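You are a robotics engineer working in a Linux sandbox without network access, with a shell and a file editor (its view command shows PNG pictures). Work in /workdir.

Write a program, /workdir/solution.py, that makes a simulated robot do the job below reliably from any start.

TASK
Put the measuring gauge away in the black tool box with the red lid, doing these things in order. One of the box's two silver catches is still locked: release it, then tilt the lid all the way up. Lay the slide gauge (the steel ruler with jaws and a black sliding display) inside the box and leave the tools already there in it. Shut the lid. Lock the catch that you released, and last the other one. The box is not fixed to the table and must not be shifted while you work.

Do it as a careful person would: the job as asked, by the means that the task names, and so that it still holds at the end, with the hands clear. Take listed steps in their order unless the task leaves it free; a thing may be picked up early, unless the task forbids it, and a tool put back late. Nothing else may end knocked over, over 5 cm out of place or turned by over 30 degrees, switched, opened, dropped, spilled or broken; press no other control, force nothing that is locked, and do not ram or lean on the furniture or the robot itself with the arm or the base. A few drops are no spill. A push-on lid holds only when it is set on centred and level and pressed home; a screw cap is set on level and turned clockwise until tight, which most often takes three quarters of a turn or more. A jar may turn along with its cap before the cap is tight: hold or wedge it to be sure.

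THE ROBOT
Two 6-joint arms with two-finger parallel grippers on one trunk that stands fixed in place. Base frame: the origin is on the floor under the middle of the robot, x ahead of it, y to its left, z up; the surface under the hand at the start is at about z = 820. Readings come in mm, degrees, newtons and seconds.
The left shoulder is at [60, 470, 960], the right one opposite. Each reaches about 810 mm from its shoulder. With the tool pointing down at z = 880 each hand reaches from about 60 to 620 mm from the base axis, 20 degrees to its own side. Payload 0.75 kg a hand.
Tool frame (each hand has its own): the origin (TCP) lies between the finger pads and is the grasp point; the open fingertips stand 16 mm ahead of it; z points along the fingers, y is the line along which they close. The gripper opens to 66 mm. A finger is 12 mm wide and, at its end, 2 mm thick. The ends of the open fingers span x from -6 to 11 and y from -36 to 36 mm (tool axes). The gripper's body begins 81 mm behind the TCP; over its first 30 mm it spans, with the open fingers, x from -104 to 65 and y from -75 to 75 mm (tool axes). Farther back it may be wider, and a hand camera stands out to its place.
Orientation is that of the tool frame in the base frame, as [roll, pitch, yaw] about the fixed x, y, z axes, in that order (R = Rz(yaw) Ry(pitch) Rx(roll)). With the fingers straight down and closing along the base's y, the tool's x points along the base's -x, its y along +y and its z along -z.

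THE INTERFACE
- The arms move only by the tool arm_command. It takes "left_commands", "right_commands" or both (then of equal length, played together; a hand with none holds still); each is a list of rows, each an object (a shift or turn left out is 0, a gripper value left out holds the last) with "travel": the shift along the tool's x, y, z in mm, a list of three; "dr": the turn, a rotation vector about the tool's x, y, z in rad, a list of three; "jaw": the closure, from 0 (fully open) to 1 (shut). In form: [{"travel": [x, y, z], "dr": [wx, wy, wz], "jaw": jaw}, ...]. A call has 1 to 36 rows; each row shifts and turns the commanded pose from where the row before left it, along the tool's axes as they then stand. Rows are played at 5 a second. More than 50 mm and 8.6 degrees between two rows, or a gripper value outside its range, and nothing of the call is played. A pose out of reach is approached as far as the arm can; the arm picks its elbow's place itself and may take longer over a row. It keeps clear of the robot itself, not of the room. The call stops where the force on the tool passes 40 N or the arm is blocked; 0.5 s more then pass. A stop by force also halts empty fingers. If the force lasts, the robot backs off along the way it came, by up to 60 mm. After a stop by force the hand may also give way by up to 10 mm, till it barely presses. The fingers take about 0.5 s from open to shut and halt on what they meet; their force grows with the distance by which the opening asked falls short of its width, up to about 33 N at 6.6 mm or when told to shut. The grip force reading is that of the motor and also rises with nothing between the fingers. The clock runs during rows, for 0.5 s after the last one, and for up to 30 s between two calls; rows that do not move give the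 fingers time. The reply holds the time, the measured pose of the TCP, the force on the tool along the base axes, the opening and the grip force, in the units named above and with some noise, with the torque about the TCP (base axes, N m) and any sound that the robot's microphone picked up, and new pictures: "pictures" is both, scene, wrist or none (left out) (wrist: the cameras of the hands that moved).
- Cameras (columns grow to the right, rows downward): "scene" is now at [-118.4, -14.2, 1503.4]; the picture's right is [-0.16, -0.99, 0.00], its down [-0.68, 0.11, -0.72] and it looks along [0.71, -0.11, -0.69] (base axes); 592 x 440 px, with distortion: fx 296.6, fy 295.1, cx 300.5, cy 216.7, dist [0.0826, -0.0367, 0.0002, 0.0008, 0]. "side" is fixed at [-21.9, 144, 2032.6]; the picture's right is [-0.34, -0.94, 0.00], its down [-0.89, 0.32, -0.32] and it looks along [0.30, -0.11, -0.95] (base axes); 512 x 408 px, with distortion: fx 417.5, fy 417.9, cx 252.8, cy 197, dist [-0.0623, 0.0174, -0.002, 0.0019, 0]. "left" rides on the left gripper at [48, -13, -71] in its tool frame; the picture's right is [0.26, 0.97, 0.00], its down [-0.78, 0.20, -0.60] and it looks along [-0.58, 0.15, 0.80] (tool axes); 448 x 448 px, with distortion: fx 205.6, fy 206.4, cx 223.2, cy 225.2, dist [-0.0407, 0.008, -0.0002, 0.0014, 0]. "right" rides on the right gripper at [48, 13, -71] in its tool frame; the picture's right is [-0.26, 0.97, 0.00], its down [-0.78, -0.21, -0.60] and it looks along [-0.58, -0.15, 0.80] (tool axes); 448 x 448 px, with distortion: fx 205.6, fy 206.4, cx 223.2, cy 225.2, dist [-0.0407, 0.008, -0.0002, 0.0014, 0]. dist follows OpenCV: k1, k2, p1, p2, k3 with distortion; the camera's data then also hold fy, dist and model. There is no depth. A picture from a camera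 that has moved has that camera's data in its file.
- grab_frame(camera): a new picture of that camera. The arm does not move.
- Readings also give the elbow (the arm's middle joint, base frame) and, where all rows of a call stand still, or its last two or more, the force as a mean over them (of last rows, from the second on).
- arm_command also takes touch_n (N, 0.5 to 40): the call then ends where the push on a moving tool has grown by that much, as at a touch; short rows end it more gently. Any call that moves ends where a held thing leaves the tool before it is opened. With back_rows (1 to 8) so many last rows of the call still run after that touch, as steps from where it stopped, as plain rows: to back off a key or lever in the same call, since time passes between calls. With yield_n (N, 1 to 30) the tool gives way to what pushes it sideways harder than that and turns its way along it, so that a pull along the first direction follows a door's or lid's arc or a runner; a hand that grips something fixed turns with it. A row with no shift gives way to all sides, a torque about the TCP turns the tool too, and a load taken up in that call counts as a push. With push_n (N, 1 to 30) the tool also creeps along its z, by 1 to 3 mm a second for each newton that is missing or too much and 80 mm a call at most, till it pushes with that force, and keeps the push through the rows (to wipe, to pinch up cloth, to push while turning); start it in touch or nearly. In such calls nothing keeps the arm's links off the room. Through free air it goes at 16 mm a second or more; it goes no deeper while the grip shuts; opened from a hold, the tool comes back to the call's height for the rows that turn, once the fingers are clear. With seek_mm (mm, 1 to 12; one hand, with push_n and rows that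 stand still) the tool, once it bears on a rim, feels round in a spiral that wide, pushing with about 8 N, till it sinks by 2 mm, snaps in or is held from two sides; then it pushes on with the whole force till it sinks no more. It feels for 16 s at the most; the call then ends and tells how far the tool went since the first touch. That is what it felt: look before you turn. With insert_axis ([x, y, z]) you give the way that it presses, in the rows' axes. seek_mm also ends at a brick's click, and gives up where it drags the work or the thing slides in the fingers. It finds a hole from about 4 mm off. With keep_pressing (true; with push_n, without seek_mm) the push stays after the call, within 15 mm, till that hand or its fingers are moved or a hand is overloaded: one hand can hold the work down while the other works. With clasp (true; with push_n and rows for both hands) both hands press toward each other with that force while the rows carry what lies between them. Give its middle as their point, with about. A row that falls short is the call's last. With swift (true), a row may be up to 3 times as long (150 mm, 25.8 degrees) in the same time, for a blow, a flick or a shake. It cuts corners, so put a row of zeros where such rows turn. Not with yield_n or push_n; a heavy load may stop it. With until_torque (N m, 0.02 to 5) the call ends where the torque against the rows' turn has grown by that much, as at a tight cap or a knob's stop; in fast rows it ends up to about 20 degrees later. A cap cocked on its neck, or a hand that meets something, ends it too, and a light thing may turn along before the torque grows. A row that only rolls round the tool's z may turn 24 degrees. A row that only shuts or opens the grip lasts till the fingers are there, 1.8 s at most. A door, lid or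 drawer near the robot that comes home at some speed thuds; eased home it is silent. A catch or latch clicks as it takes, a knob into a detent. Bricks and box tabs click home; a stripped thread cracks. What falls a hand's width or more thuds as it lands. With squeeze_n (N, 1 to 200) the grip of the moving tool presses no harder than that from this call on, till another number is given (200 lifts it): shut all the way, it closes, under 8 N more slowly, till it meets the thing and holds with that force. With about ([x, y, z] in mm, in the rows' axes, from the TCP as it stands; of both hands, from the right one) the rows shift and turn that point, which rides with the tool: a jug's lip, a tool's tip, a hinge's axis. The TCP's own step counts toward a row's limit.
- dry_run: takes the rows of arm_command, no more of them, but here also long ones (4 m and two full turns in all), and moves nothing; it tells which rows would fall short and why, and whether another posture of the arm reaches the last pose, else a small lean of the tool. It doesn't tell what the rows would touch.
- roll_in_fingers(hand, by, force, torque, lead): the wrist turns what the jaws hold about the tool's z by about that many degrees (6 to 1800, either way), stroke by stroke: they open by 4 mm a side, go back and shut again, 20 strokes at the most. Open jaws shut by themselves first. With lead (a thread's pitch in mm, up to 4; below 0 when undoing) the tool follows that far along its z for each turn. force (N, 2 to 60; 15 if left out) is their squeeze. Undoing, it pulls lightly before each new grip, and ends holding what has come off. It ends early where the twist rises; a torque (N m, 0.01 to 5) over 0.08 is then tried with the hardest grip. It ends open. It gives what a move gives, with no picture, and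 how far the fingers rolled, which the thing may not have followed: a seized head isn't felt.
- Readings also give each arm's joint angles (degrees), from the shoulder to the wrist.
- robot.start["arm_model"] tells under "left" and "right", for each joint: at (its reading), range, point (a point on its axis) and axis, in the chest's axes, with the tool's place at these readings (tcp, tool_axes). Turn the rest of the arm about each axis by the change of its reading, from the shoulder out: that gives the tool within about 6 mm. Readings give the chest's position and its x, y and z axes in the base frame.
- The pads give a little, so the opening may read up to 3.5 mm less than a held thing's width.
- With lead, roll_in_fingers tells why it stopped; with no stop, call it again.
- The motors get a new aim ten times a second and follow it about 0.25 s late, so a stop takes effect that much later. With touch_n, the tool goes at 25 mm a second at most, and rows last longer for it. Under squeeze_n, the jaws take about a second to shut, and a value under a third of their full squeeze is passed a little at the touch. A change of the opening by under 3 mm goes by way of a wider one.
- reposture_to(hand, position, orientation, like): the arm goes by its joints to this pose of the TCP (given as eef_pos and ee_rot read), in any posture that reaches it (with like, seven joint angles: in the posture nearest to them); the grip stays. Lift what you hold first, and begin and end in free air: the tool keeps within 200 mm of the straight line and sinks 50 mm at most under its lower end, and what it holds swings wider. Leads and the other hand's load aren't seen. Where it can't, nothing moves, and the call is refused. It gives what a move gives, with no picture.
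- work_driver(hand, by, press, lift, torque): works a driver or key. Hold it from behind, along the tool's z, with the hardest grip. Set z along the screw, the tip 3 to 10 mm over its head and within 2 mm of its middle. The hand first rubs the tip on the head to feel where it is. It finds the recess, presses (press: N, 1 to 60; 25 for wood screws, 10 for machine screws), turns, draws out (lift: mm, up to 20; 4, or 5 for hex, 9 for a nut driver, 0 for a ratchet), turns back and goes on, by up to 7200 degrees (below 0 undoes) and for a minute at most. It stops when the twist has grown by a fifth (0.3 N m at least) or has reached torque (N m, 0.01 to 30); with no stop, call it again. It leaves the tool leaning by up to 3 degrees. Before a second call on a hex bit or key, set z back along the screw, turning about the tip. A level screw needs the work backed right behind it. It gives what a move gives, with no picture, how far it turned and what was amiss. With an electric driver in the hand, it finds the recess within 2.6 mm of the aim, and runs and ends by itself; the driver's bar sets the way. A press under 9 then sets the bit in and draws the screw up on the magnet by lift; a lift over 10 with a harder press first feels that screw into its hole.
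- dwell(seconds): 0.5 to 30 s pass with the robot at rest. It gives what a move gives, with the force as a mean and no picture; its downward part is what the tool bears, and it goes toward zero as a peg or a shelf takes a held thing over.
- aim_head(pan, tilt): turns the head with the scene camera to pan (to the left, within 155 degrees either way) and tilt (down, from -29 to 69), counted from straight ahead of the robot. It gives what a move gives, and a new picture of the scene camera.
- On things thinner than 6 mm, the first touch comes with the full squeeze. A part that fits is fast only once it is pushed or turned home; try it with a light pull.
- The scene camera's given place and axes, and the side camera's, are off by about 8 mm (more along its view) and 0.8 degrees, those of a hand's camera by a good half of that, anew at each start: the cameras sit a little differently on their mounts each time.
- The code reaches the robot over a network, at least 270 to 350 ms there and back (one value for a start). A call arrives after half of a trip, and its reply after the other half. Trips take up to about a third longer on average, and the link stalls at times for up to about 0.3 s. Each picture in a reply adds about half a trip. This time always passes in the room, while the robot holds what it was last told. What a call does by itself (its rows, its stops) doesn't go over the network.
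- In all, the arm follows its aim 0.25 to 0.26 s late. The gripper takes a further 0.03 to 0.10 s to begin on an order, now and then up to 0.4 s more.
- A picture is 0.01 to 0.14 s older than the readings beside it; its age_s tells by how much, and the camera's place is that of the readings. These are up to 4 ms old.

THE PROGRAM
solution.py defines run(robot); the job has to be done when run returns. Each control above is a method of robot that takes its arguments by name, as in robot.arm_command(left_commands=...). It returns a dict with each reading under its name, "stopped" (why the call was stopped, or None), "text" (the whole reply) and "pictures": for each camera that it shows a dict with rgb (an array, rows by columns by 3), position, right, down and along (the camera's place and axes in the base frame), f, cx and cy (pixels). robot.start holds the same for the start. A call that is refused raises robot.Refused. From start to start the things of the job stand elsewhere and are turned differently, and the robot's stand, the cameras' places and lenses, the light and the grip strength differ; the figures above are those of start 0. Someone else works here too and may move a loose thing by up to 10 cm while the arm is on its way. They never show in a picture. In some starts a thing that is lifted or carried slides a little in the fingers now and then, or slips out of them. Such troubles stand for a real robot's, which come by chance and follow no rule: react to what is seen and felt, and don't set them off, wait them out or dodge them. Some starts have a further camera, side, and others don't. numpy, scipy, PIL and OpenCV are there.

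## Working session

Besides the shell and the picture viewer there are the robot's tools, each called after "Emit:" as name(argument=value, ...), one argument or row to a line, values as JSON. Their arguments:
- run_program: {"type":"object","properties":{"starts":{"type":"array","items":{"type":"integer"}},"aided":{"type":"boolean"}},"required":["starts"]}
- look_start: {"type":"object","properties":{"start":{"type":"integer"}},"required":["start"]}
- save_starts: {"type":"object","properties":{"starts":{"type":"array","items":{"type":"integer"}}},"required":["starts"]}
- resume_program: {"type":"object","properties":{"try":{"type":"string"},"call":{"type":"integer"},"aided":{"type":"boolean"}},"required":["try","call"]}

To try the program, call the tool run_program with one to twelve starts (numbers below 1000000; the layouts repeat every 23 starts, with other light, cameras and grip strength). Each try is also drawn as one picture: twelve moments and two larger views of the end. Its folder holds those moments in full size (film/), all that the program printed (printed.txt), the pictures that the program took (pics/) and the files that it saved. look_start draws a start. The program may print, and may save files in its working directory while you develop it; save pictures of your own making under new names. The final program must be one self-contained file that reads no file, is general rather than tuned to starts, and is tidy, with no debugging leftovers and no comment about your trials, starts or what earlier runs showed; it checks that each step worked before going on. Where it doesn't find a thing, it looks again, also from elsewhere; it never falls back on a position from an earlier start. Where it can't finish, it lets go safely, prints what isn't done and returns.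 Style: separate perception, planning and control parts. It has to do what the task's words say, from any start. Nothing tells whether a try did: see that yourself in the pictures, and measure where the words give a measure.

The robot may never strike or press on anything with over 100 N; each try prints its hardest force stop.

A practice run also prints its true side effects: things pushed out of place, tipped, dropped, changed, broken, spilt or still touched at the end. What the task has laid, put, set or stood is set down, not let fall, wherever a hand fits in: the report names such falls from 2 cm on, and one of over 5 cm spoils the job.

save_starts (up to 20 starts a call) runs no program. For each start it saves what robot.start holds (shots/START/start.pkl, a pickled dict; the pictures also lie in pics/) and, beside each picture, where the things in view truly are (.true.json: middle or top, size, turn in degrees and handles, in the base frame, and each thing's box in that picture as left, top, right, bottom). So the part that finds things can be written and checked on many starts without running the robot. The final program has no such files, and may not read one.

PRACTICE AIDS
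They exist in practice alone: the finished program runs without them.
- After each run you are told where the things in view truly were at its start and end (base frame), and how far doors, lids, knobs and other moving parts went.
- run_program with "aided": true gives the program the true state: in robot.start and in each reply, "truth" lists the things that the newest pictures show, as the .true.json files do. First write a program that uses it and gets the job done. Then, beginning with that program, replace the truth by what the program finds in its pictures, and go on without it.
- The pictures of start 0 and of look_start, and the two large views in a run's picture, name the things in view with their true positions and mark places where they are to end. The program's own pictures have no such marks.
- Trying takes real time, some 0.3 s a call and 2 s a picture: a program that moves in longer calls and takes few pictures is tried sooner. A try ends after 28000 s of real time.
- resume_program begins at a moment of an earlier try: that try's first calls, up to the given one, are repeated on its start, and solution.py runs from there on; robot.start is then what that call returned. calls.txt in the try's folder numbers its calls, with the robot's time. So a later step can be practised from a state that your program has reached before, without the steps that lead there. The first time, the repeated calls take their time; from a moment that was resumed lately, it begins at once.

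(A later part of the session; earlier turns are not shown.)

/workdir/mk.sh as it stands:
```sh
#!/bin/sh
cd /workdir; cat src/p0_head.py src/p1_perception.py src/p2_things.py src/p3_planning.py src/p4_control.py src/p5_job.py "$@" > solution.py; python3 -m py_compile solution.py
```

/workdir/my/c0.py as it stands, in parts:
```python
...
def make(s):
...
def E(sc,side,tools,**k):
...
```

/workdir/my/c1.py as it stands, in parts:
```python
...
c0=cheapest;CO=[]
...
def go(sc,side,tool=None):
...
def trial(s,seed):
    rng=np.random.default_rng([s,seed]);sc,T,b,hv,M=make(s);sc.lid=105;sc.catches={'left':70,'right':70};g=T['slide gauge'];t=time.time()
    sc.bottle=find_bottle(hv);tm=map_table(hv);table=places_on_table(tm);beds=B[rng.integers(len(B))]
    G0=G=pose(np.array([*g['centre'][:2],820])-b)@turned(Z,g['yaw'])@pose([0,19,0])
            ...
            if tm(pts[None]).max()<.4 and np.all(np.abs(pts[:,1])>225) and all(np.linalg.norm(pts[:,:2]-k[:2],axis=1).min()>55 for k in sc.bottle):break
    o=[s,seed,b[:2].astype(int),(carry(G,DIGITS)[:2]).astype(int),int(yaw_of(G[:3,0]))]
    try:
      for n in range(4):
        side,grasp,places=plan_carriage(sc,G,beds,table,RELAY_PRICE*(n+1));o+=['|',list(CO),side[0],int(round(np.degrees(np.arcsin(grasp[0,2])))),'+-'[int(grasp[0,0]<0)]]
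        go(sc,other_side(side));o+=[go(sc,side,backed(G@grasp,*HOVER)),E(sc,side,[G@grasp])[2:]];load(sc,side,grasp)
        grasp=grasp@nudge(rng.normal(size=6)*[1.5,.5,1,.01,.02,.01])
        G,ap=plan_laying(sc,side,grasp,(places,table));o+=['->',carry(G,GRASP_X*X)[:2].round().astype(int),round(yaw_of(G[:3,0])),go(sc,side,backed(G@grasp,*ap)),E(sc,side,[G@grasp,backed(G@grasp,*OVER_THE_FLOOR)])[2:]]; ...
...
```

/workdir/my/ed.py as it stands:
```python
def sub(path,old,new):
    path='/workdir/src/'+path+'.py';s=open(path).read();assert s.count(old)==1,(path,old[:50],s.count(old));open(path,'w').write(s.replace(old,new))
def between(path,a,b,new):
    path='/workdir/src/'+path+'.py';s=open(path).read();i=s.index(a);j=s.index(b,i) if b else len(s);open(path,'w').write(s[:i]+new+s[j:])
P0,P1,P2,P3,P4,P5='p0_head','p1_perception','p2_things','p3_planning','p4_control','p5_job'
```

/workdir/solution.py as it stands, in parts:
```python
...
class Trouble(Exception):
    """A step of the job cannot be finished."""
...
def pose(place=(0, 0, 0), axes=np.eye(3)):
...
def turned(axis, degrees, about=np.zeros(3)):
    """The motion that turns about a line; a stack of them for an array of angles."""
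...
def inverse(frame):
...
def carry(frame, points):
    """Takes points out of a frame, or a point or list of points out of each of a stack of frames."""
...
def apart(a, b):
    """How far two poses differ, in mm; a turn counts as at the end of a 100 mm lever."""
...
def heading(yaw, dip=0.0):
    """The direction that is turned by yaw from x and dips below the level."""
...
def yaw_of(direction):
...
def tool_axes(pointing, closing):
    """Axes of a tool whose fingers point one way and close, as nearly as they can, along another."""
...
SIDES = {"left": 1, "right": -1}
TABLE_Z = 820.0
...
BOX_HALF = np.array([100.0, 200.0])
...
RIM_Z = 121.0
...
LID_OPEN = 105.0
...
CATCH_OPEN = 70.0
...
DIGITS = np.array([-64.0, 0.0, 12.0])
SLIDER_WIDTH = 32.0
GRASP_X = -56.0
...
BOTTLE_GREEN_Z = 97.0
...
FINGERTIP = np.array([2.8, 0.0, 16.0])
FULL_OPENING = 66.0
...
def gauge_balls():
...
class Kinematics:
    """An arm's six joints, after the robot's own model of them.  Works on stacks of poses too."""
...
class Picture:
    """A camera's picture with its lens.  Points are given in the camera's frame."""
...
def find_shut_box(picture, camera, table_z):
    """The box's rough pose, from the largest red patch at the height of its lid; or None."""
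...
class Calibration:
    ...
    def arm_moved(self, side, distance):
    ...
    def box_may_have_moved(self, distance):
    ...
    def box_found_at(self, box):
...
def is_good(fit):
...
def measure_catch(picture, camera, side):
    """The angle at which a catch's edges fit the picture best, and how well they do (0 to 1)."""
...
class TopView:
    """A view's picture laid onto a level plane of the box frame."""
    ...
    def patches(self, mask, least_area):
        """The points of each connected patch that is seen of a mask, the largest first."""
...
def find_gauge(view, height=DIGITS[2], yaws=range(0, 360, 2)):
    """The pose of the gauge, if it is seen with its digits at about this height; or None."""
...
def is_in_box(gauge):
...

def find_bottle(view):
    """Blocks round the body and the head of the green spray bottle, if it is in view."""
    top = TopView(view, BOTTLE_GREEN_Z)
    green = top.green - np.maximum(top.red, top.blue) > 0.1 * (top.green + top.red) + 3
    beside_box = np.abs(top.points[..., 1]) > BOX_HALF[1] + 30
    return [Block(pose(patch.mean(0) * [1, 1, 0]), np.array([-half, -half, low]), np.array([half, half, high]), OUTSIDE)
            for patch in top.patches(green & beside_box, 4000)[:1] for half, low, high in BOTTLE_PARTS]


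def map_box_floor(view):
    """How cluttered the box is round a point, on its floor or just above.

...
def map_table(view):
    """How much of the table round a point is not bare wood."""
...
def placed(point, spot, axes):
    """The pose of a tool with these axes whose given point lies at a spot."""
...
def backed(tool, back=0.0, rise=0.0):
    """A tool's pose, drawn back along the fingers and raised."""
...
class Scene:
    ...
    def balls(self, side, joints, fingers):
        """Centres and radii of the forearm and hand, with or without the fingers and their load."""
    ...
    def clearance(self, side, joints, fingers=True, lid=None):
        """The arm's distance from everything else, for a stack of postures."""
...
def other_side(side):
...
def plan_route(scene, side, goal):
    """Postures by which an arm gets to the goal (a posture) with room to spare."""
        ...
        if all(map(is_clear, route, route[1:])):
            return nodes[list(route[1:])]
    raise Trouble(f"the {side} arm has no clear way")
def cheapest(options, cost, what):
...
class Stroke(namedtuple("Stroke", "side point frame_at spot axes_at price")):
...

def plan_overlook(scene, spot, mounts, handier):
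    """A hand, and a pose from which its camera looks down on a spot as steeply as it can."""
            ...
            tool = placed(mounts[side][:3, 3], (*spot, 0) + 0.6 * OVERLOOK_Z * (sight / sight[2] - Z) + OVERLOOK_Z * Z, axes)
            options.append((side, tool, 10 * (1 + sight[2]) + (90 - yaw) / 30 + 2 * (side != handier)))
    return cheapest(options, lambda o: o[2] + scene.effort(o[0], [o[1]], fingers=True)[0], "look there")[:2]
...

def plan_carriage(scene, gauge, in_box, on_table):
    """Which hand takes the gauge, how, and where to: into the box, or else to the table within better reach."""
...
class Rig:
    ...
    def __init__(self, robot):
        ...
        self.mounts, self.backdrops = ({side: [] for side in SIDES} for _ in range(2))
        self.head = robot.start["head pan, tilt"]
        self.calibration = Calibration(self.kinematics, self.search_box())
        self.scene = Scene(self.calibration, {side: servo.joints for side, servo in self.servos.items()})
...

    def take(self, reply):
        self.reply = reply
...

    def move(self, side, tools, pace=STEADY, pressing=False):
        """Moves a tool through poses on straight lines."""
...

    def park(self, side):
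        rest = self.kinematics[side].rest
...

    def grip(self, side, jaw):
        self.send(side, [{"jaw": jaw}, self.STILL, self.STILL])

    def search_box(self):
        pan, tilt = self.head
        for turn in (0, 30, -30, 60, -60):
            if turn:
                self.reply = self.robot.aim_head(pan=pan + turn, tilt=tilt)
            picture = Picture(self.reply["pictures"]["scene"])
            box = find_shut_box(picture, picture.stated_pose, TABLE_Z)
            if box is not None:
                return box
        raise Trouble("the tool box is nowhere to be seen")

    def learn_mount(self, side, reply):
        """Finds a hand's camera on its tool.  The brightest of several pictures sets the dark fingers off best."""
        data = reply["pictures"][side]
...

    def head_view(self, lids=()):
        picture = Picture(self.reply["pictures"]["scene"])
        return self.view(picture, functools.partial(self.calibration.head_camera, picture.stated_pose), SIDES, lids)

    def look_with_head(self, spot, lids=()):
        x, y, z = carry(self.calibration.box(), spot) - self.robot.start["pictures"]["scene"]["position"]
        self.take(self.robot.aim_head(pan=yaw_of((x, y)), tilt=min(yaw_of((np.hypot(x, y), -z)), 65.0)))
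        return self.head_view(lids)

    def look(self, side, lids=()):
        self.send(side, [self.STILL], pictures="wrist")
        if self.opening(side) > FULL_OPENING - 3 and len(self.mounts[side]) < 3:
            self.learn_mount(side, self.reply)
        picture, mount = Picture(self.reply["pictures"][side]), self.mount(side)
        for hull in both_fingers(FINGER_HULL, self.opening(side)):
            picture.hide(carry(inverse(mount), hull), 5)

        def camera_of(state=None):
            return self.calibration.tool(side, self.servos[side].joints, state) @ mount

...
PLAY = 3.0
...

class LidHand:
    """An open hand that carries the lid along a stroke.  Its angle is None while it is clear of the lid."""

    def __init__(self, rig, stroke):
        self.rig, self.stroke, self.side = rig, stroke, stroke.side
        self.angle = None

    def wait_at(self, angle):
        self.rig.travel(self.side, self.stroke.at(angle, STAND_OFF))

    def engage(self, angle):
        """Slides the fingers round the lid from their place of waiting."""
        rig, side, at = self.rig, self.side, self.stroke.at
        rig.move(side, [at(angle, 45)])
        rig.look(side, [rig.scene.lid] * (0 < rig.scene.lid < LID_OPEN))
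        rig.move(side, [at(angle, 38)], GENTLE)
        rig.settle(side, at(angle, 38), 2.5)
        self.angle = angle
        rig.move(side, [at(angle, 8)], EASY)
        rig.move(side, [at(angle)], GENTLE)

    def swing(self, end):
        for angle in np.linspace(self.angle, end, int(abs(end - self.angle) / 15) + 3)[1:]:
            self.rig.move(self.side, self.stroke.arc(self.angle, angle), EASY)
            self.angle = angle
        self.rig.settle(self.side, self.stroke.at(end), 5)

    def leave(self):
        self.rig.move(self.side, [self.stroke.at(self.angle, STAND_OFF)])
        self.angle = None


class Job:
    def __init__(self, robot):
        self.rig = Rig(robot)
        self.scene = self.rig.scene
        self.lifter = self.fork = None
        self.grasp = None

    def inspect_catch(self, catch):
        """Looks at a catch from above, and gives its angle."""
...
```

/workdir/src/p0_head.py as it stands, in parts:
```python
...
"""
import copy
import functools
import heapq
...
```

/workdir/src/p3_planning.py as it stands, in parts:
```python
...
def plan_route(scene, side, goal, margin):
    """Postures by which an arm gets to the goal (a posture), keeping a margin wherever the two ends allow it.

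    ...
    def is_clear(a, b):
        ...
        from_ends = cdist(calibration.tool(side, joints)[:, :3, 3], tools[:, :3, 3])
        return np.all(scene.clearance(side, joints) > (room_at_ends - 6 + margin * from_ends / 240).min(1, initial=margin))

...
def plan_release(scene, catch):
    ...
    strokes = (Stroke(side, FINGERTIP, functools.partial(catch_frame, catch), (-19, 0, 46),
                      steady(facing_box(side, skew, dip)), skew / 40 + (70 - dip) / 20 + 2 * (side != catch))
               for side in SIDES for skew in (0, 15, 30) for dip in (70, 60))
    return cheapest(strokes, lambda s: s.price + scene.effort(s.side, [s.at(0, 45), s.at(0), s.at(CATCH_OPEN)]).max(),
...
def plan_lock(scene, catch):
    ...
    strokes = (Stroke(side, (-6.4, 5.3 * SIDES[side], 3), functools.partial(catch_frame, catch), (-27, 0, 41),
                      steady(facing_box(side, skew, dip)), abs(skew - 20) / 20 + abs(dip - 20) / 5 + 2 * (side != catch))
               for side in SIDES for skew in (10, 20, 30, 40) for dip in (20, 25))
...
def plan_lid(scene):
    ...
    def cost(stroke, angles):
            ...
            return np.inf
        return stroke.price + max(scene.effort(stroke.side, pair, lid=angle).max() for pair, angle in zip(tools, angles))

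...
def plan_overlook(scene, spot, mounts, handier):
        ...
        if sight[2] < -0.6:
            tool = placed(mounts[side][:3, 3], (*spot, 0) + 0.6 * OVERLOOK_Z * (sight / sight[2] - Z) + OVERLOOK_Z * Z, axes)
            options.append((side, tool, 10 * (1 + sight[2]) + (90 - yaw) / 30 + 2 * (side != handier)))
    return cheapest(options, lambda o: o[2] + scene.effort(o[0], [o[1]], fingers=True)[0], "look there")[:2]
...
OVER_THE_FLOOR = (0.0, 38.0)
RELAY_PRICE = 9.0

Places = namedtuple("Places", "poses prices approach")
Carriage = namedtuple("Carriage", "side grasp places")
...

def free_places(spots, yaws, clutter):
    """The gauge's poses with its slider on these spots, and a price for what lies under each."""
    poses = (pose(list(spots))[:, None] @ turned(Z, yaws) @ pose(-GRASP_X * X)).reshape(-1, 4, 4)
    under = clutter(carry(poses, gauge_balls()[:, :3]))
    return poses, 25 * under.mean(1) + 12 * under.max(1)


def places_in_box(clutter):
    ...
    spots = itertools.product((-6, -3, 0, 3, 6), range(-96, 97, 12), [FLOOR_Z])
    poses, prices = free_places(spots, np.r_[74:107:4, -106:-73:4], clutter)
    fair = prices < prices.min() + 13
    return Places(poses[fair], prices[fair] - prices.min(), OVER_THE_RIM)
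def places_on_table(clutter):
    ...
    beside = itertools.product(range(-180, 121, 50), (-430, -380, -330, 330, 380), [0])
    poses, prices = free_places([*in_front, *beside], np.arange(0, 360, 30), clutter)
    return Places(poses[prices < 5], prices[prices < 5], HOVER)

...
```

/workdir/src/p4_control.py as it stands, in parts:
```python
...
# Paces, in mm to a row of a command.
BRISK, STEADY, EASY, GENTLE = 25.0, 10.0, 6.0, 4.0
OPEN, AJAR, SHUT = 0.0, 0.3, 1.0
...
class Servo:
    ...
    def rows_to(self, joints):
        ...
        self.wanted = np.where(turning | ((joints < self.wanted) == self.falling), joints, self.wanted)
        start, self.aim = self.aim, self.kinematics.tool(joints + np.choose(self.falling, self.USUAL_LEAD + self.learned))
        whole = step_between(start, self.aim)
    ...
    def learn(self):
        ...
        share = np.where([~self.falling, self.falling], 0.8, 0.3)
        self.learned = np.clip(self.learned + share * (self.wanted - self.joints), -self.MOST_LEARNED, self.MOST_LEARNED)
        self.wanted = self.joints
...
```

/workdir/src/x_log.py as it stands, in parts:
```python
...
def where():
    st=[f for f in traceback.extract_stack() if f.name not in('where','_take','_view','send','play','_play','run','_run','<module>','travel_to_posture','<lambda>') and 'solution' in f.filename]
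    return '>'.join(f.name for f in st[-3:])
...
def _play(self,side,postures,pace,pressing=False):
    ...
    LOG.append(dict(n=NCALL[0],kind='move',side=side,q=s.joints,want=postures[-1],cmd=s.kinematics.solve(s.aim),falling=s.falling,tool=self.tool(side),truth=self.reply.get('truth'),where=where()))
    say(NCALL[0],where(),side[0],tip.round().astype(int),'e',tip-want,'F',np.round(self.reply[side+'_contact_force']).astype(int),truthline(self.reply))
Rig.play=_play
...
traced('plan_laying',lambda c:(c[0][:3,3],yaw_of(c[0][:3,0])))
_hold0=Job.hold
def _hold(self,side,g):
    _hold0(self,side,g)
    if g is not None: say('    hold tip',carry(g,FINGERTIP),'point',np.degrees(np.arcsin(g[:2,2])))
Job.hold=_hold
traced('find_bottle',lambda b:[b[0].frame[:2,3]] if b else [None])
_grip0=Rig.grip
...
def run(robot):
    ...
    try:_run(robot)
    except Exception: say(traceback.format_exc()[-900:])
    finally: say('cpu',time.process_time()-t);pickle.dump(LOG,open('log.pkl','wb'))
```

```bash
cd /workdir && grep -h -A1 "check_grasp>look" runs/01[12]*/out.txt | grep find_gauge | grep -c None; cat > my/e1.py <<'EOF'
from ed import *
sub(P0,"import copy\n","import contextlib\nimport copy\n")
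between(P2,'def find_bottle','def map_box_floor','''def find_bottle(view):
    """Balls round the green spray bottle, which shows as a long patch from above; or None."""
    top = TopView(view, BOTTLE_GREEN_Z)
    green = top.green - np.maximum(top.red, top.blue) > 0.1 * (top.green + top.red) + 3
    for patch in top.patches(green & (np.abs(top.points[..., 1]) > BOX_HALF[1] + 30), 4000):
        if np.linalg.norm(np.ptp(patch, axis=0)) > 150:
            return BOTTLE_BALLS + [*patch.mean(0)[:2], 0, 0]
    return None


''')
sub(P3,'''def free_places(spots, yaws, clutter):
    """The gauge's poses with its slider on these spots, and a price for what lies under each."""
    poses = (pose(list(spots))[:, None] @ turned(Z, yaws) @ pose(-GRASP_X * X)).reshape(-1, 4, 4)
    under = clutter(carry(poses, gauge_balls()[:, :3]))
    return poses, 25 * under.mean(1) + 12 * under.max(1)
''','''def gauge_poses(spots, yaws):
    """The gauge's poses with its slider on these spots."""
    return (pose(list(spots))[:, None] @ turned(Z, yaws) @ pose(-GRASP_X * X)).reshape(-1, 4, 4)


def clutter_prices(poses, clutter):
    under = clutter(carry(poses, gauge_balls()[:, :3]))
    return 25 * under.mean(1) + 12 * under.max(1)
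''')
sub(P3,"    poses, prices = free_places(spots, np.r_[74:107:4, -106:-73:4], clutter)\n","    poses = gauge_poses(spots, np.r_[74:107:4, -106:-73:4])\n    prices = clutter_prices(poses, clutter)\n")
sub(P3,"    poses, prices = free_places([*in_front, *beside], np.arange(0, 360, 30), clutter)\n","    poses = gauge_poses([*in_front, *beside], np.arange(0, 360, 30))\n    prices = clutter_prices(poses, clutter)\n")
sub(P3,"RELAY_PRICE = 9.0\n","RELAY_PRICE = 9.0\nRAKE_PRICE = 10.0\n")
sub(P3,'''def plan_carriage(''','''def plan_rake(scene, gauge, clutter):
    """A hand, and the poses between which its shut fingers draw the gauge away from what hems it in.

    None if the gauge is better taken as it lies.
    """
    scene, (grasps, _) = scene.with_arms_parked(), gauge_grasps()

    def taking(place):
        return min(reach_efforts(scene, side, place[None], grasps, HOVER).min() for side in SIDES)

    options = [(taking(gauge), None)]
    for way, length in itertools.product((1, -1), (35, 55)):
        end = gauge @ pose(way * length * Y)
        price = RAKE_PRICE + taking(end) + lack(6, clutter_prices(end[None], clutter)[0], 1)
        for side, lean, flip in itertools.product(SIDES, (15, 30), (1, -1)):
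            rake = placed(FINGERTIP, (-45, 0, 2), tool_axes(heading(-90 * way, 90 - lean), flip * X))
            tools = np.array([gauge @ pose(-27 * way * Y), end @ pose(-20 * way * Y)]) @ rake
            options.append((price + scene.effort(side, backed(tools, rise=30), fingers=True).max(), (side, *tools)))
    return cheapest(options, lambda option: option[0], "get at the gauge")[1]


def plan_carriage(''')

between(P4,'    def take(self','    def move(self','''    def call(self, control, **arguments):
        try:
            self.reply = getattr(self.robot, control)(**arguments)
        except self.robot.Refused as refusal:
            raise Trouble(f"the robot refused a call: {refusal}") from refusal
        return self.reply

    def take(self, reply):
        self.sounds.append(str(reply.get("heard")))
        for side, servo in self.servos.items():
            before = servo.reading
            servo.read(reply)
            self.calibration.arm_moved(side, apart(before, servo.reading))
            self.scene.joints[side] = servo.joints

    def send(self, side, rows, **options):
        aim_is_lost = True
        try:
            self.take(self.call("arm_command", **{side + "_commands": rows}, **options))
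            aim_is_lost = self.reply["stopped"] or "out of reach" in self.reply["text"]
        finally:
            if aim_is_lost:
                self.servos[side].start_over(self.reply)
        if len(self.scene.loads[side]) and self.opening(side) < 8:
            raise Slipped(f"the gauge slipped out of the {side} hand")
        if aim_is_lost:
            raise Stopped(f"the {side} arm did not get through: {self.reply['stopped'] or 'out of reach'}")

    def play(self, side, postures, pace, pressing=False):
        """Takes an arm through postures.  Friction alone can stop a nearly straight arm, which therefore goes on."""
        servo, stops = self.servos[side], 0
        ahead = servo.waypoints(postures, pace)
        while ahead:
            rows, count = [], 0
            while count < len(ahead) and len(rows) <= self.ROWS_IN_A_CALL - 4:
                rows, count = rows + servo.rows_to(ahead[count]), count + 1
            try:
                self.send(side, rows)
                ahead = ahead[count:]
            except Stopped:
                stops += 1
                if stops > 3 or servo.joints[Kinematics.ELBOW] > np.radians(50):
                    raise
                ahead = servo.waypoints(ahead[cdist([servo.joints], ahead[:count]).argmin():], min(pace, EASY))
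        if not pressing:
            servo.learn()

''')
between(P4,'    def park(self','    def grip(self','''    def park(self, *sides):
        for side in sides:
            rest = self.kinematics[side].rest
            if np.abs(self.servos[side].joints - rest).max() > 0.05:
                self.travel_to_posture(side, rest)

    def travel_to_posture(self, side, joints):
        """Goes by a roomy way if there is one, and slowly wherever the way is narrow."""
        try:
            route = plan_route(self.scene, side, joints, 35)
        except Trouble:
            route = plan_route(self.scene, side, joints, 12)
        rooms = [self.scene.clearance(side, np.linspace(a, b, 20)).min() for a, b in itertools.pairwise(route)]
        legs = zip(route[1:], (BRISK if room > 25 else STEADY if room > 18 else EASY for room in rooms))
        for pace, group in itertools.groupby(legs, key=lambda leg: leg[1]):
            self.play(side, [posture for posture, _ in group], pace)

''')
sub(P3,"return nodes[list(route[1:])]","return nodes[list(route)]")
sub(P3,'"""Postures by which an arm gets to the goal (a posture), keeping a margin wherever the two ends allow it.','"""Postures that lead from an arm\'s present one to the goal, with a margin wherever the two ends allow it.')
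sub(P4,'''        self.send(side, [{"jaw": jaw}, self.STILL, self.STILL])
''','''        if abs(self.opening(side) - (1 - jaw) * FULL_OPENING) > 3:
            self.send(side, [{"jaw": jaw}, self.STILL, self.STILL])
''')
between(P4,'    def search_box','    def learn_mount','''    def search_box(self):
        """The shut box's rough pose; the head turns if the last picture does not show it."""
        pan, tilt = self.robot.start["head pan, tilt"]
        for turn in (0, 30, -30, 60, -60):
            if turn:
                self.call("aim_head", pan=pan + turn, tilt=tilt)
            picture = Picture(self.reply["pictures"]["scene"])
            box = find_shut_box(picture, picture.stated_pose, TABLE_Z)
            if box is not None:
                return box
        raise Trouble("the tool box is nowhere to be seen")

''')
sub(P4,'''        self.head = robot.start["head pan, tilt"]\n''','')
between(P4,'    def head_view','    def look(self','''    def head_view(self, lids=()):
        picture = Picture(self.reply["pictures"]["scene"])
        view = self.view(picture, functools.partial(self.calibration.head_camera, picture.stated_pose), SIDES, lids)
        bottle = find_bottle(view)
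        if bottle is not None:
            self.scene.bottle = bottle
        return view

    def look_with_head(self, spot, lids=()):
        x, y, z = carry(self.calibration.box(), spot) - self.robot.start["pictures"]["scene"]["position"]
        self.take(self.call("aim_head", pan=yaw_of((x, y)), tilt=min(yaw_of((np.hypot(x, y), -z)), 65.0)))
        return self.head_view(lids)

    def sight_box(self, side, lids=()):
        """Makes sure where the box is from a hand, before that goes near it."""
        if not is_good(self.look(side, lids).fit):
            raise Trouble(f"the {side} hand does not see the box where it should be")

''')

between(P5,'class LidHand',None,'''class LidHand:
    """An open hand that carries the lid along a stroke.  Its angle is None while it is clear of the lid."""

    def __init__(self, rig, stroke, angle_of_rest):
        self.rig, self.stroke, self.side = rig, stroke, stroke.side
        self.angle, self.angle_of_rest = None, angle_of_rest

    def wait_at(self, angle):
        self.rig.travel(self.side, self.stroke.at(angle, STAND_OFF))

    def engage(self, angle):
        """Slides the fingers round the lid from their place of waiting."""
        rig, side, at = self.rig, self.side, self.stroke.at
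        rig.move(side, [at(angle, 45)])
        rig.sight_box(side, [rig.scene.lid] * (0 < rig.scene.lid < LID_OPEN))
        rig.move(side, [at(angle, 38)], GENTLE)
        rig.settle(side, at(angle, 38), 2.5)
        self.angle = angle
        rig.move(side, [at(angle, 8)], EASY)
        rig.move(side, [at(angle)], GENTLE)

    def swing(self, end):
        for angle in np.linspace(self.angle, end, int(abs(end - self.angle) / 15) + 3)[1:]:
            self.rig.move(self.side, self.stroke.arc(self.angle, angle), EASY if angle > PLAY else CREEPING)
            self.angle = angle
        self.rig.settle(self.side, self.stroke.at(end), 5)

    def leave(self):
        angle, self.angle = self.angle, None
        self.rig.move(self.side, [self.stroke.at(angle, STAND_OFF)])

    def finish(self):
        """Brings the lid to where it rests by itself, and leaves it."""
        self.swing(self.angle_of_rest)
        self.rig.scene.lid = max(self.angle_of_rest, 0.0)
        self.leave()
        self.rig.calibration.box_may_have_moved(2)


class Catches:
    def __init__(self, rig):
        self.rig, self.angles = rig, rig.scene.catches
        self.released = None

    def inspect(self, catch):
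        """Looks at a catch from above, and gives its angle."""
        rig, self.angles[catch] = self.rig, None
        rig.park(other_side(catch))
        for tool in catch_lookouts(rig.scene, catch):
            rig.travel(catch, tool)
            rig.grip(catch, OPEN)
            view = rig.look(catch)
            angle, score = measure_catch(view.picture, view.camera, catch)
            if is_good(view.fit) and score > 0.4:
                self.angles[catch] = angle
                return angle
        raise Trouble(f"the {catch} catch cannot be made out")

    def free_lid(self):
        """Finds out which catch holds the lid, and releases it."""
        for catch in reversed(SIDES):
            if self.angles[catch] is None:
                self.inspect(catch)
        self.released = self.released or min(SIDES, key=self.angles.get)
        for catch in SIDES:
            if self.angles[catch] < RELEASED_ABOVE:
                self.release(catch)

    def release(self, catch):
        rig = self.rig
        rig.park(other_side(catch))
        stroke, angle = plan_release(rig.scene, catch), self.angles[catch]
        side = stroke.side
        rig.travel(side, stroke.at(0, 45))
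        rig.grip(side, SHUT)
        rig.move(side, [stroke.at(angle, rise=14)])
        rig.sight_box(side)
        rig.move(side, [stroke.at(angle, rise=6)], GENTLE)
        rig.move(side, [stroke.at(angle)], GENTLE)
        for start, end in itertools.pairwise(np.linspace(angle, CATCH_OPEN - 3, 5)):
            rig.move(side, stroke.arc(start, end), GENTLE)
        rig.move(side, [pose(-25 * X) @ stroke.at(CATCH_OPEN, rise=15), stroke.at(CATCH_OPEN, 80)])
        rig.calibration.box_may_have_moved(2)
        if self.inspect(catch) < RELEASED_ABOVE:
            raise Trouble(f"the {catch} catch does not open")

    def lock(self, catch):
        rig = self.rig
        rig.park(other_side(catch))
        for overtravel in (4, 8):
            stroke = plan_lock(rig.scene, catch)
            side = stroke.side
            rig.travel(side, stroke.at(80, 50))
            rig.sight_box(side)
            rig.grip(side, SHUT)
            rig.move(side, [pose(-22 * X) @ stroke.at(80)])
            rig.settle(side, pose(-22 * X) @ stroke.at(80))
            rig.move(side, [stroke.at(80), stroke.at(70)], GENTLE)
            rig.sounds.clear()
            for start, end in itertools.pairwise([70, 55, 40, 26, 17, *range(12, -overtravel, -3)]):
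                rig.move(side, stroke.arc(start, end), GENTLE)
                if end < 20 and any("click" in sound for sound in rig.sounds):
                    break
            rig.move(side, [pose(-40 * X) @ stroke.at(10)])
            rig.calibration.box_may_have_moved(2)
            if self.inspect(catch) < LOCKED_BELOW:
                return
        raise Trouble(f"the {catch} catch does not lock")


class Lid:
    def __init__(self, rig):
        self.rig, self.scene = rig, rig.scene
        self.hands = []

    def note(self, fit):
        if not is_good(fit):
            raise Trouble("the lid cannot be made out")
        self.scene.lid = 0.0 if fit.lid < 2 else LID_OPEN if fit.lid > LID_OPEN - 5 else float(fit.lid)
        return self.scene.lid

    def measure(self, side, *likely):
        """Looks which of the likely angles the lid is near, and gives its angle."""
        fit = self.rig.look(side, likely).fit
        return self.note(fit if is_good(fit) else self.rig.look_with_head(RIM_Z * Z, likely).fit)

    def lifter_and_fork(self):
        strokes = plan_lid(self.scene.with_arms_parked())
        return [LidHand(self.rig, stroke, angle) for stroke, angle in zip(strokes, (-PLAY, LID_OPEN))]

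    def open(self):
        if self.scene.lid == LID_OPEN:
            return
        lifter, fork = self.hands = self.lifter_and_fork()
        for hand, angle in ((fork, HANDOVER), (lifter, -PLAY)):
            hand.wait_at(angle)
            self.rig.sight_box(hand.side)
        lifter.engage(-PLAY)
        lifter.swing(HANDOVER)
        if self.measure(fork.side, HANDOVER, 0) < HANDOVER - 7:
            raise Trouble("the lid does not come up")
        fork.engage(self.scene.lid)
        lifter.swing(HANDOVER - 7)
        lifter.leave()
        fork.finish()
        if self.measure(fork.side, LID_OPEN, 0) != LID_OPEN:
            raise Trouble("the lid does not stay open")

    def shut(self):
        if self.scene.lid == 0:
            return
        if self.scene.lid != LID_OPEN:
            raise Trouble("something keeps the lid ajar")
        fork, lifter = self.hands = self.lifter_and_fork()[::-1]
        self.rig.park(lifter.side)
        fork.wait_at(LID_OPEN)
        self.rig.sight_box(fork.side)
        lifter.wait_at(HANDOVER - 7)
        fork.engage(LID_OPEN)
        fork.swing(HANDOVER)
        angle = self.measure(lifter.side, HANDOVER - 4, 0, LID_OPEN)
        if not 0 < angle < 2 * HANDOVER:
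            fork.leave()
            raise Trouble("the lid has not followed the hand")
        lifter.engage(angle - PLAY)
        lifter.swing(angle + 4)
        fork.leave()
        lifter.finish()
        if self.measure(lifter.side, 0) != 0:
            raise Trouble("the lid does not go down fully")

    def let_go(self):
        """The hand that came last leaves; the other one does not let the lid fall."""
        engaged = [hand for hand in self.hands if hand.angle is not None]
        for hand in engaged[1:]:
            hand.leave()
        for hand in engaged[:1]:
            hand.finish()


class Gauge:
    MOST_ROUNDS = 10

    def __init__(self, rig):
        self.rig, self.scene = rig, rig.scene
        self.side = self.grasp = self.origin = None

    def overlook(self, spot):
        side, tool = plan_overlook(self.scene, spot, {side: self.rig.mount(side) for side in SIDES})
        self.rig.park(other_side(side))
        self.rig.travel(side, tool)
        return self.rig.look(side)

    def views(self, side):
        """Ever more views in which the gauge may show, beginning with that of a hand which was near it."""
        if side:
            yield self.rig.look(side)
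        self.rig.park(*SIDES)
        for y in (-300, 300):
            yield self.rig.look_with_head(y * Y)
        for spot in ((0, 0), (-80, -400), (80, -330), (-200, -100), (-200, 100), (-80, 330)):
            with contextlib.suppress(Trouble):
                yield self.overlook(spot)

    def search(self, side=None):
        for view in self.views(side):
            gauge = find_gauge(view)
            if gauge is not None:
                return gauge
        raise Trouble("the gauge is nowhere to be seen")

    def hold(self, grasp):
        """Notes how the hand holds the gauge; None if it does not."""
        self.grasp, balls = grasp, gauge_balls()
        self.scene.loads[self.side] = (NO_BALLS if grasp is None else
                                       np.c_[carry(inverse(grasp), balls[:, :3]), balls[:, 3]])

    def close_in(self, gauge, tool):
        """Lowers the hand to a pose of the gauge's frame.  Gives the gauge's pose, or None if it lies elsewhere."""
        rig, side = self.rig, self.side
        for rise, leeway, pace in ((24, 40, STEADY), (4, 15, GENTLE), (-2, 8, GENTLE)):
            seen = find_gauge(rig.look(side), carry(gauge, DIGITS)[2])
            if (seen is None or apart(gauge @ tool, seen @ tool) > leeway
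                    or not np.isfinite(self.scene.effort(side, [seen @ tool]))):
                rig.move(side, [backed(gauge @ tool, *HOVER)])
                return None
            gauge = seen
            rig.move(side, [backed(gauge @ tool, rise=rise)], pace, pressing=rise < 0)
        return gauge

    def hover(self, side, tool):
        self.side = side
        self.rig.park(other_side(side))
        self.rig.travel(side, backed(tool, *HOVER))

    def rake(self, gauge, side, start, end):
        rig = self.rig
        self.hover(side, gauge @ start)
        rig.grip(side, SHUT)
        gauge = self.close_in(gauge, start)
        if gauge is not None:
            rig.move(side, [gauge @ end], GENTLE, pressing=True)
            rig.move(side, [backed(gauge @ end, *HOVER)], EASY)
        rig.grip(side, OPEN)

    def pick(self, gauge, side, grasp):
        """Takes the gauge up, and tells whether that worked."""
        rig = self.rig
        self.hover(side, gauge @ grasp)
        gauge = self.close_in(gauge, grasp)
        if gauge is None:
            return False
        rig.grip(side, SHUT)
        if abs(rig.opening(side) - SLIDER_WIDTH) < 5:
            self.origin = Places(gauge[None], np.zeros(1), HOVER)
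            self.hold(grasp)
        else:
            rig.grip(side, OPEN)
        rig.move(side, [backed(gauge @ grasp, rise=15)], GENTLE)
        rig.move(side, [backed(gauge @ grasp, *HOVER)])
        return self.grasp is not None

    def check_grasp(self):
        """Looks how the gauge now sits in the fingers, and tells whether that is much as it was."""
        before, view, tool = self.grasp, self.rig.look(self.side), self.rig.tool(self.side)
        expected = tool @ inverse(before)
        seen = find_gauge(view, carry(expected, DIGITS)[2], yaw_of(expected[:3, 0]) + np.arange(-12, 13, 2))
        if seen is None or np.linalg.norm(carry(inverse(seen) @ tool, FINGERTIP) - DIGITS) > 50:
            raise Trouble("the gauge has shifted too far in the fingers")
        self.hold(inverse(seen) @ tool)
        return apart(before, self.grasp) < 15

    def lay(self, places):
        """Carries the gauge to one of the places, or back if it has come to sit unfit for them."""
        self.check_grasp()
        for _ in range(ATTEMPTS):
            place, approach = plan_laying(self.scene, self.side, self.grasp, (places, self.origin))
            self.rig.travel(self.side, backed(place @ self.grasp, *approach))
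            if self.check_grasp():
                break
        self.rig.move(self.side, [backed(place @ self.grasp, *OVER_THE_FLOOR)])
        self.check_grasp()
        self.set_down(place, approach)

    def set_down(self, place, approach):
        rig, side, tool = self.rig, self.side, place @ self.grasp
        rig.move(side, [backed(tool, rise=10)], GENTLE)
        with contextlib.suppress(Stopped):
            rig.move(side, [backed(tool, rise=-6)], GENTLE, pressing=True)
        self.hold(None)
        rig.grip(side, AJAR)
        rig.move(side, [backed(tool, *OVER_THE_FLOOR)], EASY)
        rig.move(side, [backed(tool, *approach)])
        rig.grip(side, OPEN)

    def stow(self):
        gauge = self.search()
        if is_in_box(gauge):
            return
        self.rig.park(*SIDES)
        table = map_table(self.rig.look_with_head(gauge[:3, 3] / 2))
        on_table, in_box = places_on_table(table), places_in_box(map_box_floor(self.overlook((-10, 0))))
        relay_price = RELAY_PRICE
        for _ in range(self.MOST_ROUNDS):
            raking = plan_rake(self.scene, gauge, table)
            try:
                if raking:
                    self.rake(gauge, *raking)
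                else:
                    side, grasp, places = plan_carriage(self.scene, gauge, in_box, on_table, relay_price)
                    if self.pick(gauge, side, grasp):
                        self.lay(places)
                        relay_price += RELAY_PRICE
            except Slipped:
                self.hold(None)
                self.rig.grip(self.side, OPEN)
            gauge = self.search(self.side)
            if is_in_box(gauge):
                return
        raise Trouble("the gauge cannot be got into the box")

    def let_go(self):
        """Puts the gauge back where it was taken up, if a hand holds it."""
        if self.grasp is not None:
            place = self.origin.poses[0]
            try:
                self.hover(self.side, place @ self.grasp)
                self.set_down(place, HOVER)
            except Slipped:
                self.hold(None)


class Job:
    def __init__(self, robot):
        self.rig = Rig(robot)
        self.catches, self.lid, self.gauge = Catches(self.rig), Lid(self.rig), Gauge(self.rig)

    def attempt(self, step):
        """Does a step.  After a trouble it lets go, looks how things stand, and begins the step anew."""
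        for tries_left in reversed(range(ATTEMPTS)):
            try:
                return step(self)
            except Trouble:
                self.let_go()
                if not tries_left:
                    raise
                self.survey()

    def let_go(self):
        for _ in range(ATTEMPTS):
            with contextlib.suppress(Trouble):
                self.lid.let_go()
                self.gauge.let_go()
                return self.stand_back()

    def stand_back(self):
        """Parks both hands, the one that has more room first."""
        rig = self.rig
        for side in sorted(SIDES, key=lambda side: -rig.scene.clearance(side, rig.scene.joints[side][None])[0]):
            rig.park(side)
            rig.grip(side, OPEN)

    def survey(self):
        """Finds the box and its lid anew."""
        rig, lids = self.rig, (0, LID_OPEN)
        rig.calibration.box_may_have_moved(20)
        fit = rig.look_with_head(RIM_Z * Z, lids).fit
        if not is_good(fit):
            rig.calibration.box_found_at(rig.search_box())
            fit = rig.head_view(lids).fit
        if self.lid.note(fit) == 0:
            self.catches.angles.update(dict.fromkeys(SIDES))

    def open_box(self):
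        self.catches.free_lid()
        self.lid.open()


STEPS = {
    "release the locked catch": lambda job: job.catches.free_lid(),
    "tilt the lid up": Job.open_box,
    "lay the gauge in the box": lambda job: job.gauge.stow(),
    "shut the lid": lambda job: job.lid.shut(),
    "lock the released catch": lambda job: job.catches.lock(job.catches.released),
    "lock the other catch": lambda job: job.catches.lock(other_side(job.catches.released)),
    "take the hands clear": Job.stand_back,
}


def run(robot):
    not_done = list(STEPS)
    try:
        job = Job(robot)
        for name, step in STEPS.items():
            job.attempt(step)
            not_done.remove(name)
    except Trouble as trouble:
        print(f"Given up, as {trouble}. Not done: {', '.join(not_done)}.")
''')
sub(P3,'''            tools = np.array([gauge @ pose(-27 * way * Y), end @ pose(-20 * way * Y)]) @ rake
            options.append((price + scene.effort(side, backed(tools, rise=30), fingers=True).max(), (side, *tools)))''','''            tools = pose(np.outer((-27, length - 20), way * Y)) @ rake
            effort = scene.effort(side, backed(gauge @ tools, rise=30), fingers=True).max()
            options.append((price + effort, (side, *tools)))''')
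sub(P3,'"""A hand, and the poses between which its shut fingers draw the gauge away from what hems it in.','"""A hand, and two poses in the gauge\'s frame between which it draws the gauge away from what hems that in.')
sub(P3,"def plan_overlook(scene, spot, mounts, handier):","def plan_overlook(scene, spot, mounts):")
sub(P3," + (90 - yaw) / 30 + 2 * (side != handier)))"," + (90 - yaw) / 30))")
EOF
cd my && python3 e1.py && cd .. && python3 - <<'EOF'
s=open('/workdir/src/x_log.py').read()
s=s.replace("_hold0=Job.hold\ndef _hold(self,side,g):\n    _hold0(self,side,g)","_hold0=Gauge.hold\ndef _hold(self,g):\n    _hold0(self,g)").replace("Job.hold=_hold","Gauge.hold=_hold")
s=s.replace("traced('find_bottle',lambda b:[b[0].frame[:2,3]] if b else [None])","""traced('find_bottle',lambda b:[b[0,:2]] if b is not None else [None])
traced('plan_rake',lambda r:[r and (r[0],fm(carry(r[1],FINGERTIP)),fm(carry(r[2],FINGERTIP)))])
traced('plan_route',lambda r:[len(r),'elbows',np.degrees(r[:,2]).round()])
def _tr(self,m):
    Exception.__init__(self,m);say('   TROUBLE',NCALL[0],where(),m[:150])
Trouble.__init__=_tr""")
s=s.replace("'travel_to_posture','<lambda>')","'travel_to_posture','<lambda>','attempt','_tr')")
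s=s.replace("'F',np.round(self.reply[side+'_contact_force']).astype(int),","'F',np.round(self.reply[side+'_contact_force']).astype(int),'el%d'%np.degrees(s.joints[2]),")
s=s.replace("except Exception: say(traceback.format_exc()[-900:])","except Exception: say('CRASH',traceback.format_exc()[-900:]);print('CRASH')")
open('/workdir/src/x_log.py','w').write(s)
EOF
./mk.sh src/x_log.py && awk 'length>120{print FILENAME": "FNR}' src/p?_*.py; python3 -m pyflakes solution.py 2>&1 | head
```

```text
0
src/p3_planning.py: 139
src/p3_planning.py: 206
src/p3_planning.py: 241
src/p3_planning.py: 259
src/p4_control.py: 59
src/p4_control.py: 68
python3.13: No module named pyflakes
```

```bash
cd /workdir && cat > my/e1.py <<'EOF'
from ed import *
sub(P4,"BRISK, STEADY, EASY, GENTLE = 25.0, 10.0, 6.0, 4.0","BRISK, STEADY, EASY, GENTLE, CREEPING = 25.0, 10.0, 6.0, 4.0, 1.5")
sub(P5,'''        rig.grip(side, SHUT)
        gauge = self.close_in(gauge, start)''','''        gauge = self.close_in(gauge, start)''')
sub(P5,'''            rig.move(side, [backed(gauge @ end, *HOVER)], EASY)
        rig.grip(side, OPEN)
''','''            rig.move(side, [backed(gauge @ end, *HOVER)], EASY)
''')
sub(P3,"rake = placed(FINGERTIP, (-45, 0, 2),","rake = placed(FINGERTIP, (-41, 0, 2),")
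sub(P3,"options.append((price + effort, (side, *tools)))","options.append((price + effort + 3 * (rake[2, 0] > 0), (side, *tools)))")
sub(P3,"        return np.all(scene.clearance(side, joints) > (room_at_ends - 6 + margin * from_ends / 240).min(1, initial=margin))","        needed = (room_at_ends - 6 + margin * from_ends / 240).min(1, initial=margin)\n        return np.all(scene.clearance(side, joints) > needed)")
sub(P3,"steady(facing_box(side, skew, dip)), abs(skew - 20) / 20 + abs(dip - 20) / 5 + 2 * (side != catch))","steady(facing_box(side, skew, dip)),\n                      abs(skew - 20) / 20 + abs(dip - 20) / 5 + 2 * (side != catch))")
sub(P3,"        return stroke.price + max(scene.effort(stroke.side, pair, lid=angle).max() for pair, angle in zip(tools, angles))","        return stroke.price + np.max([scene.effort(stroke.side, pair, lid=angle) for pair, angle in zip(tools, angles)])")
sub(P3,"            tool = placed(mounts[side][:3, 3], (*spot, 0) + 0.6 * OVERLOOK_Z * (sight / sight[2] - Z) + OVERLOOK_Z * Z, axes)\n            options.append((side, tool,","            eye = (*spot, OVERLOOK_Z) + 0.6 * OVERLOOK_Z * (sight / sight[2] - Z)\n            options.append((side, placed(mounts[side][:3, 3], eye, axes),")
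sub(P4,"        start, self.aim = self.aim, self.kinematics.tool(joints + np.choose(self.falling, self.USUAL_LEAD + self.learned))","        lead = np.choose(self.falling, self.USUAL_LEAD + self.learned)\n        start, self.aim = self.aim, self.kinematics.tool(joints + lead)")
sub(P4,"        self.learned = np.clip(self.learned + share * (self.wanted - self.joints), -self.MOST_LEARNED, self.MOST_LEARNED)","        self.learned = (self.learned + share * (self.wanted - self.joints)).clip(-self.MOST_LEARNED, self.MOST_LEARNED)")
EOF
cd my && python3 e1.py && cd .. && ./mk.sh src/x_log.py && awk 'length>120{print FILENAME": "FNR}' src/p?_*.py; python3 - <<'EOF'
s=open('/workdir/my/c1.py').read()
s=s.replace("sc.bottle=find_bottle(hv);","bo=find_bottle(hv);sc.bottle=NO_BALLS if bo is None else bo;")
s=s.replace("    o=[s,seed,","    o=['NOBOTTLE']*(bo is None)+[s,seed,")
s=s.replace("      for n in range(4):\n","      for n in range(4):\n        rk=plan_rake(sc,G,tm)\n        if rk: o+=['RAKE',rk[0],rk[1][2,:3].round(2),go(sc,rk[0],backed(G@rk[1],*HOVER)),E(sc,rk[0],[G@rk[1]])];d=(rk[2]-rk[1])[1,3];G=G@pose((d-7*np.sign(d))*Y);o+=[round(d)];continue\n")
s=s.replace("np.degrees(r[:,2])","np.degrees(r[1:,2])")
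open('/workdir/my/c1.py','w').write(s)
EOF
(OMP_NUM_THREADS=1 timeout 300 python3 my/c1.py "[16,22]" "[7]"; OMP_NUM_THREADS=1 timeout 300 python3 my/c1.py "[14,22]" "[2]") & OMP_NUM_THREADS=1 timeout 300 python3 my/c1.py "[5,7]" "[5]"; OMP_NUM_THREADS=1 python3 - <<'EOF'
exec(open('my/c0.py').read().split("if __name__")[0])
print([s for s in range(40) if find_bottle(make(s)[3]) is None])
EOF
wait
```

```text
16 7 [458 -30] [ -61 -266] -1 RAKE right [-0.5  -0.   -0.87] (2 e111) r e115 r8 -62 | [3.5] r 15 + (2 e122) e128 r44 -> [0 0] 82 (4 e48) e57 r16 5s
22 7 [460 -11] [ 106 -405] -148 FAIL no hand has reach and room to get at the gauge 0s
5 5 [369  70] [  79 -247] -15 RAKE right [ 0.5   0.   -0.87] (2 e94) r e98 r24 -42 | [11.7] r -30 - (3 e58) e64 r24 -> [ 6 60] -98 (4 e53) e45 r16 8s
14 2 [423  20] [ -66 -251] -13 RAKE right [-0.5  -0.   -0.87] (2 e118) r e122 r4 -42 | [10.6] r -30 - (3 e93) e97 r24 -> [ 6 60] -98 (3 e56) e48 r16 5s
22 2 [460 -11] [  94 -422] -153 FAIL no hand has reach and room to get at the gauge 0s
7 5 [460 -12] [  86 -385] -142 RAKE right [ 0.5   0.   -0.87] (3 e91) r e96 r33 -62 | [2.8] r 15 + (2 e65) e70 r43 -> [  0 -24] 86 (3 e45) e55 r15 4s
[]
```

```bash
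cd /workdir && cat > my/e1.py <<'EOF'
from ed import *
sub(P3,"itertools.product(SIDES, (15, 30), (1, -1))","itertools.product(SIDES, (15, 30, 40), (1, -1))")
sub(P3,"effort = scene.effort(side, backed(gauge @ tools, rise=30), fingers=True).max()","effort = np.max([scene.effort(side, backed(gauge @ tools, rise=rise), fingers=rise > 0)\n                             for rise in (0, 30, HOVER[1])])")
EOF
cd my && python3 e1.py && cd .. && ./mk.sh src/x_log.py; (OMP_NUM_THREADS=1 timeout 300 python3 my/c1.py "[16,22]" "[7]"; OMP_NUM_THREADS=1 timeout 300 python3 my/c1.py "[14,22]" "[2]") & OMP_NUM_THREADS=1 timeout 300 python3 my/c1.py "[5,7]" "[5]"; wait
```

```text
16 7 [458 -30] [ -61 -266] -1 RAKE right [-0.64 -0.   -0.77] (2 e114) r e117 r29 -62 | [3.5] r 15 + (2 e122) e128 r44 -> [0 0] 82 (4 e48) e57 r16 5s
22 7 [460 -11] [ 106 -405] -148 FAIL no hand has reach and room to get at the gauge 0s
5 5 [369  70] [  79 -247] -15 RAKE right [ 0.5   0.   -0.87] (2 e94) r e98 r24 -42 | [11.7] r -30 - (3 e58) e64 r24 -> [ 6 60] -98 (4 e53) e45 r16 9s
14 2 [423  20] [ -66 -251] -13 RAKE right [-0.64 -0.   -0.77] (2 e124) r e127 r20 -42 | [10.6] r -30 - (3 e93) e97 r24 -> [ 6 60] -98 (3 e56) e48 r16 6s
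22 2 [460 -11] [  94 -422] -153 FAIL no hand has reach and room to get at the gauge 0s
7 5 [460 -12] [  86 -385] -142 RAKE right [ 0.5   0.   -0.87] (3 e91) r e96 r33 -62 | [2.8] r 15 + (2 e65) e70 r43 -> [  0 -24] 86 (3 e45) e55 r15 5s
```

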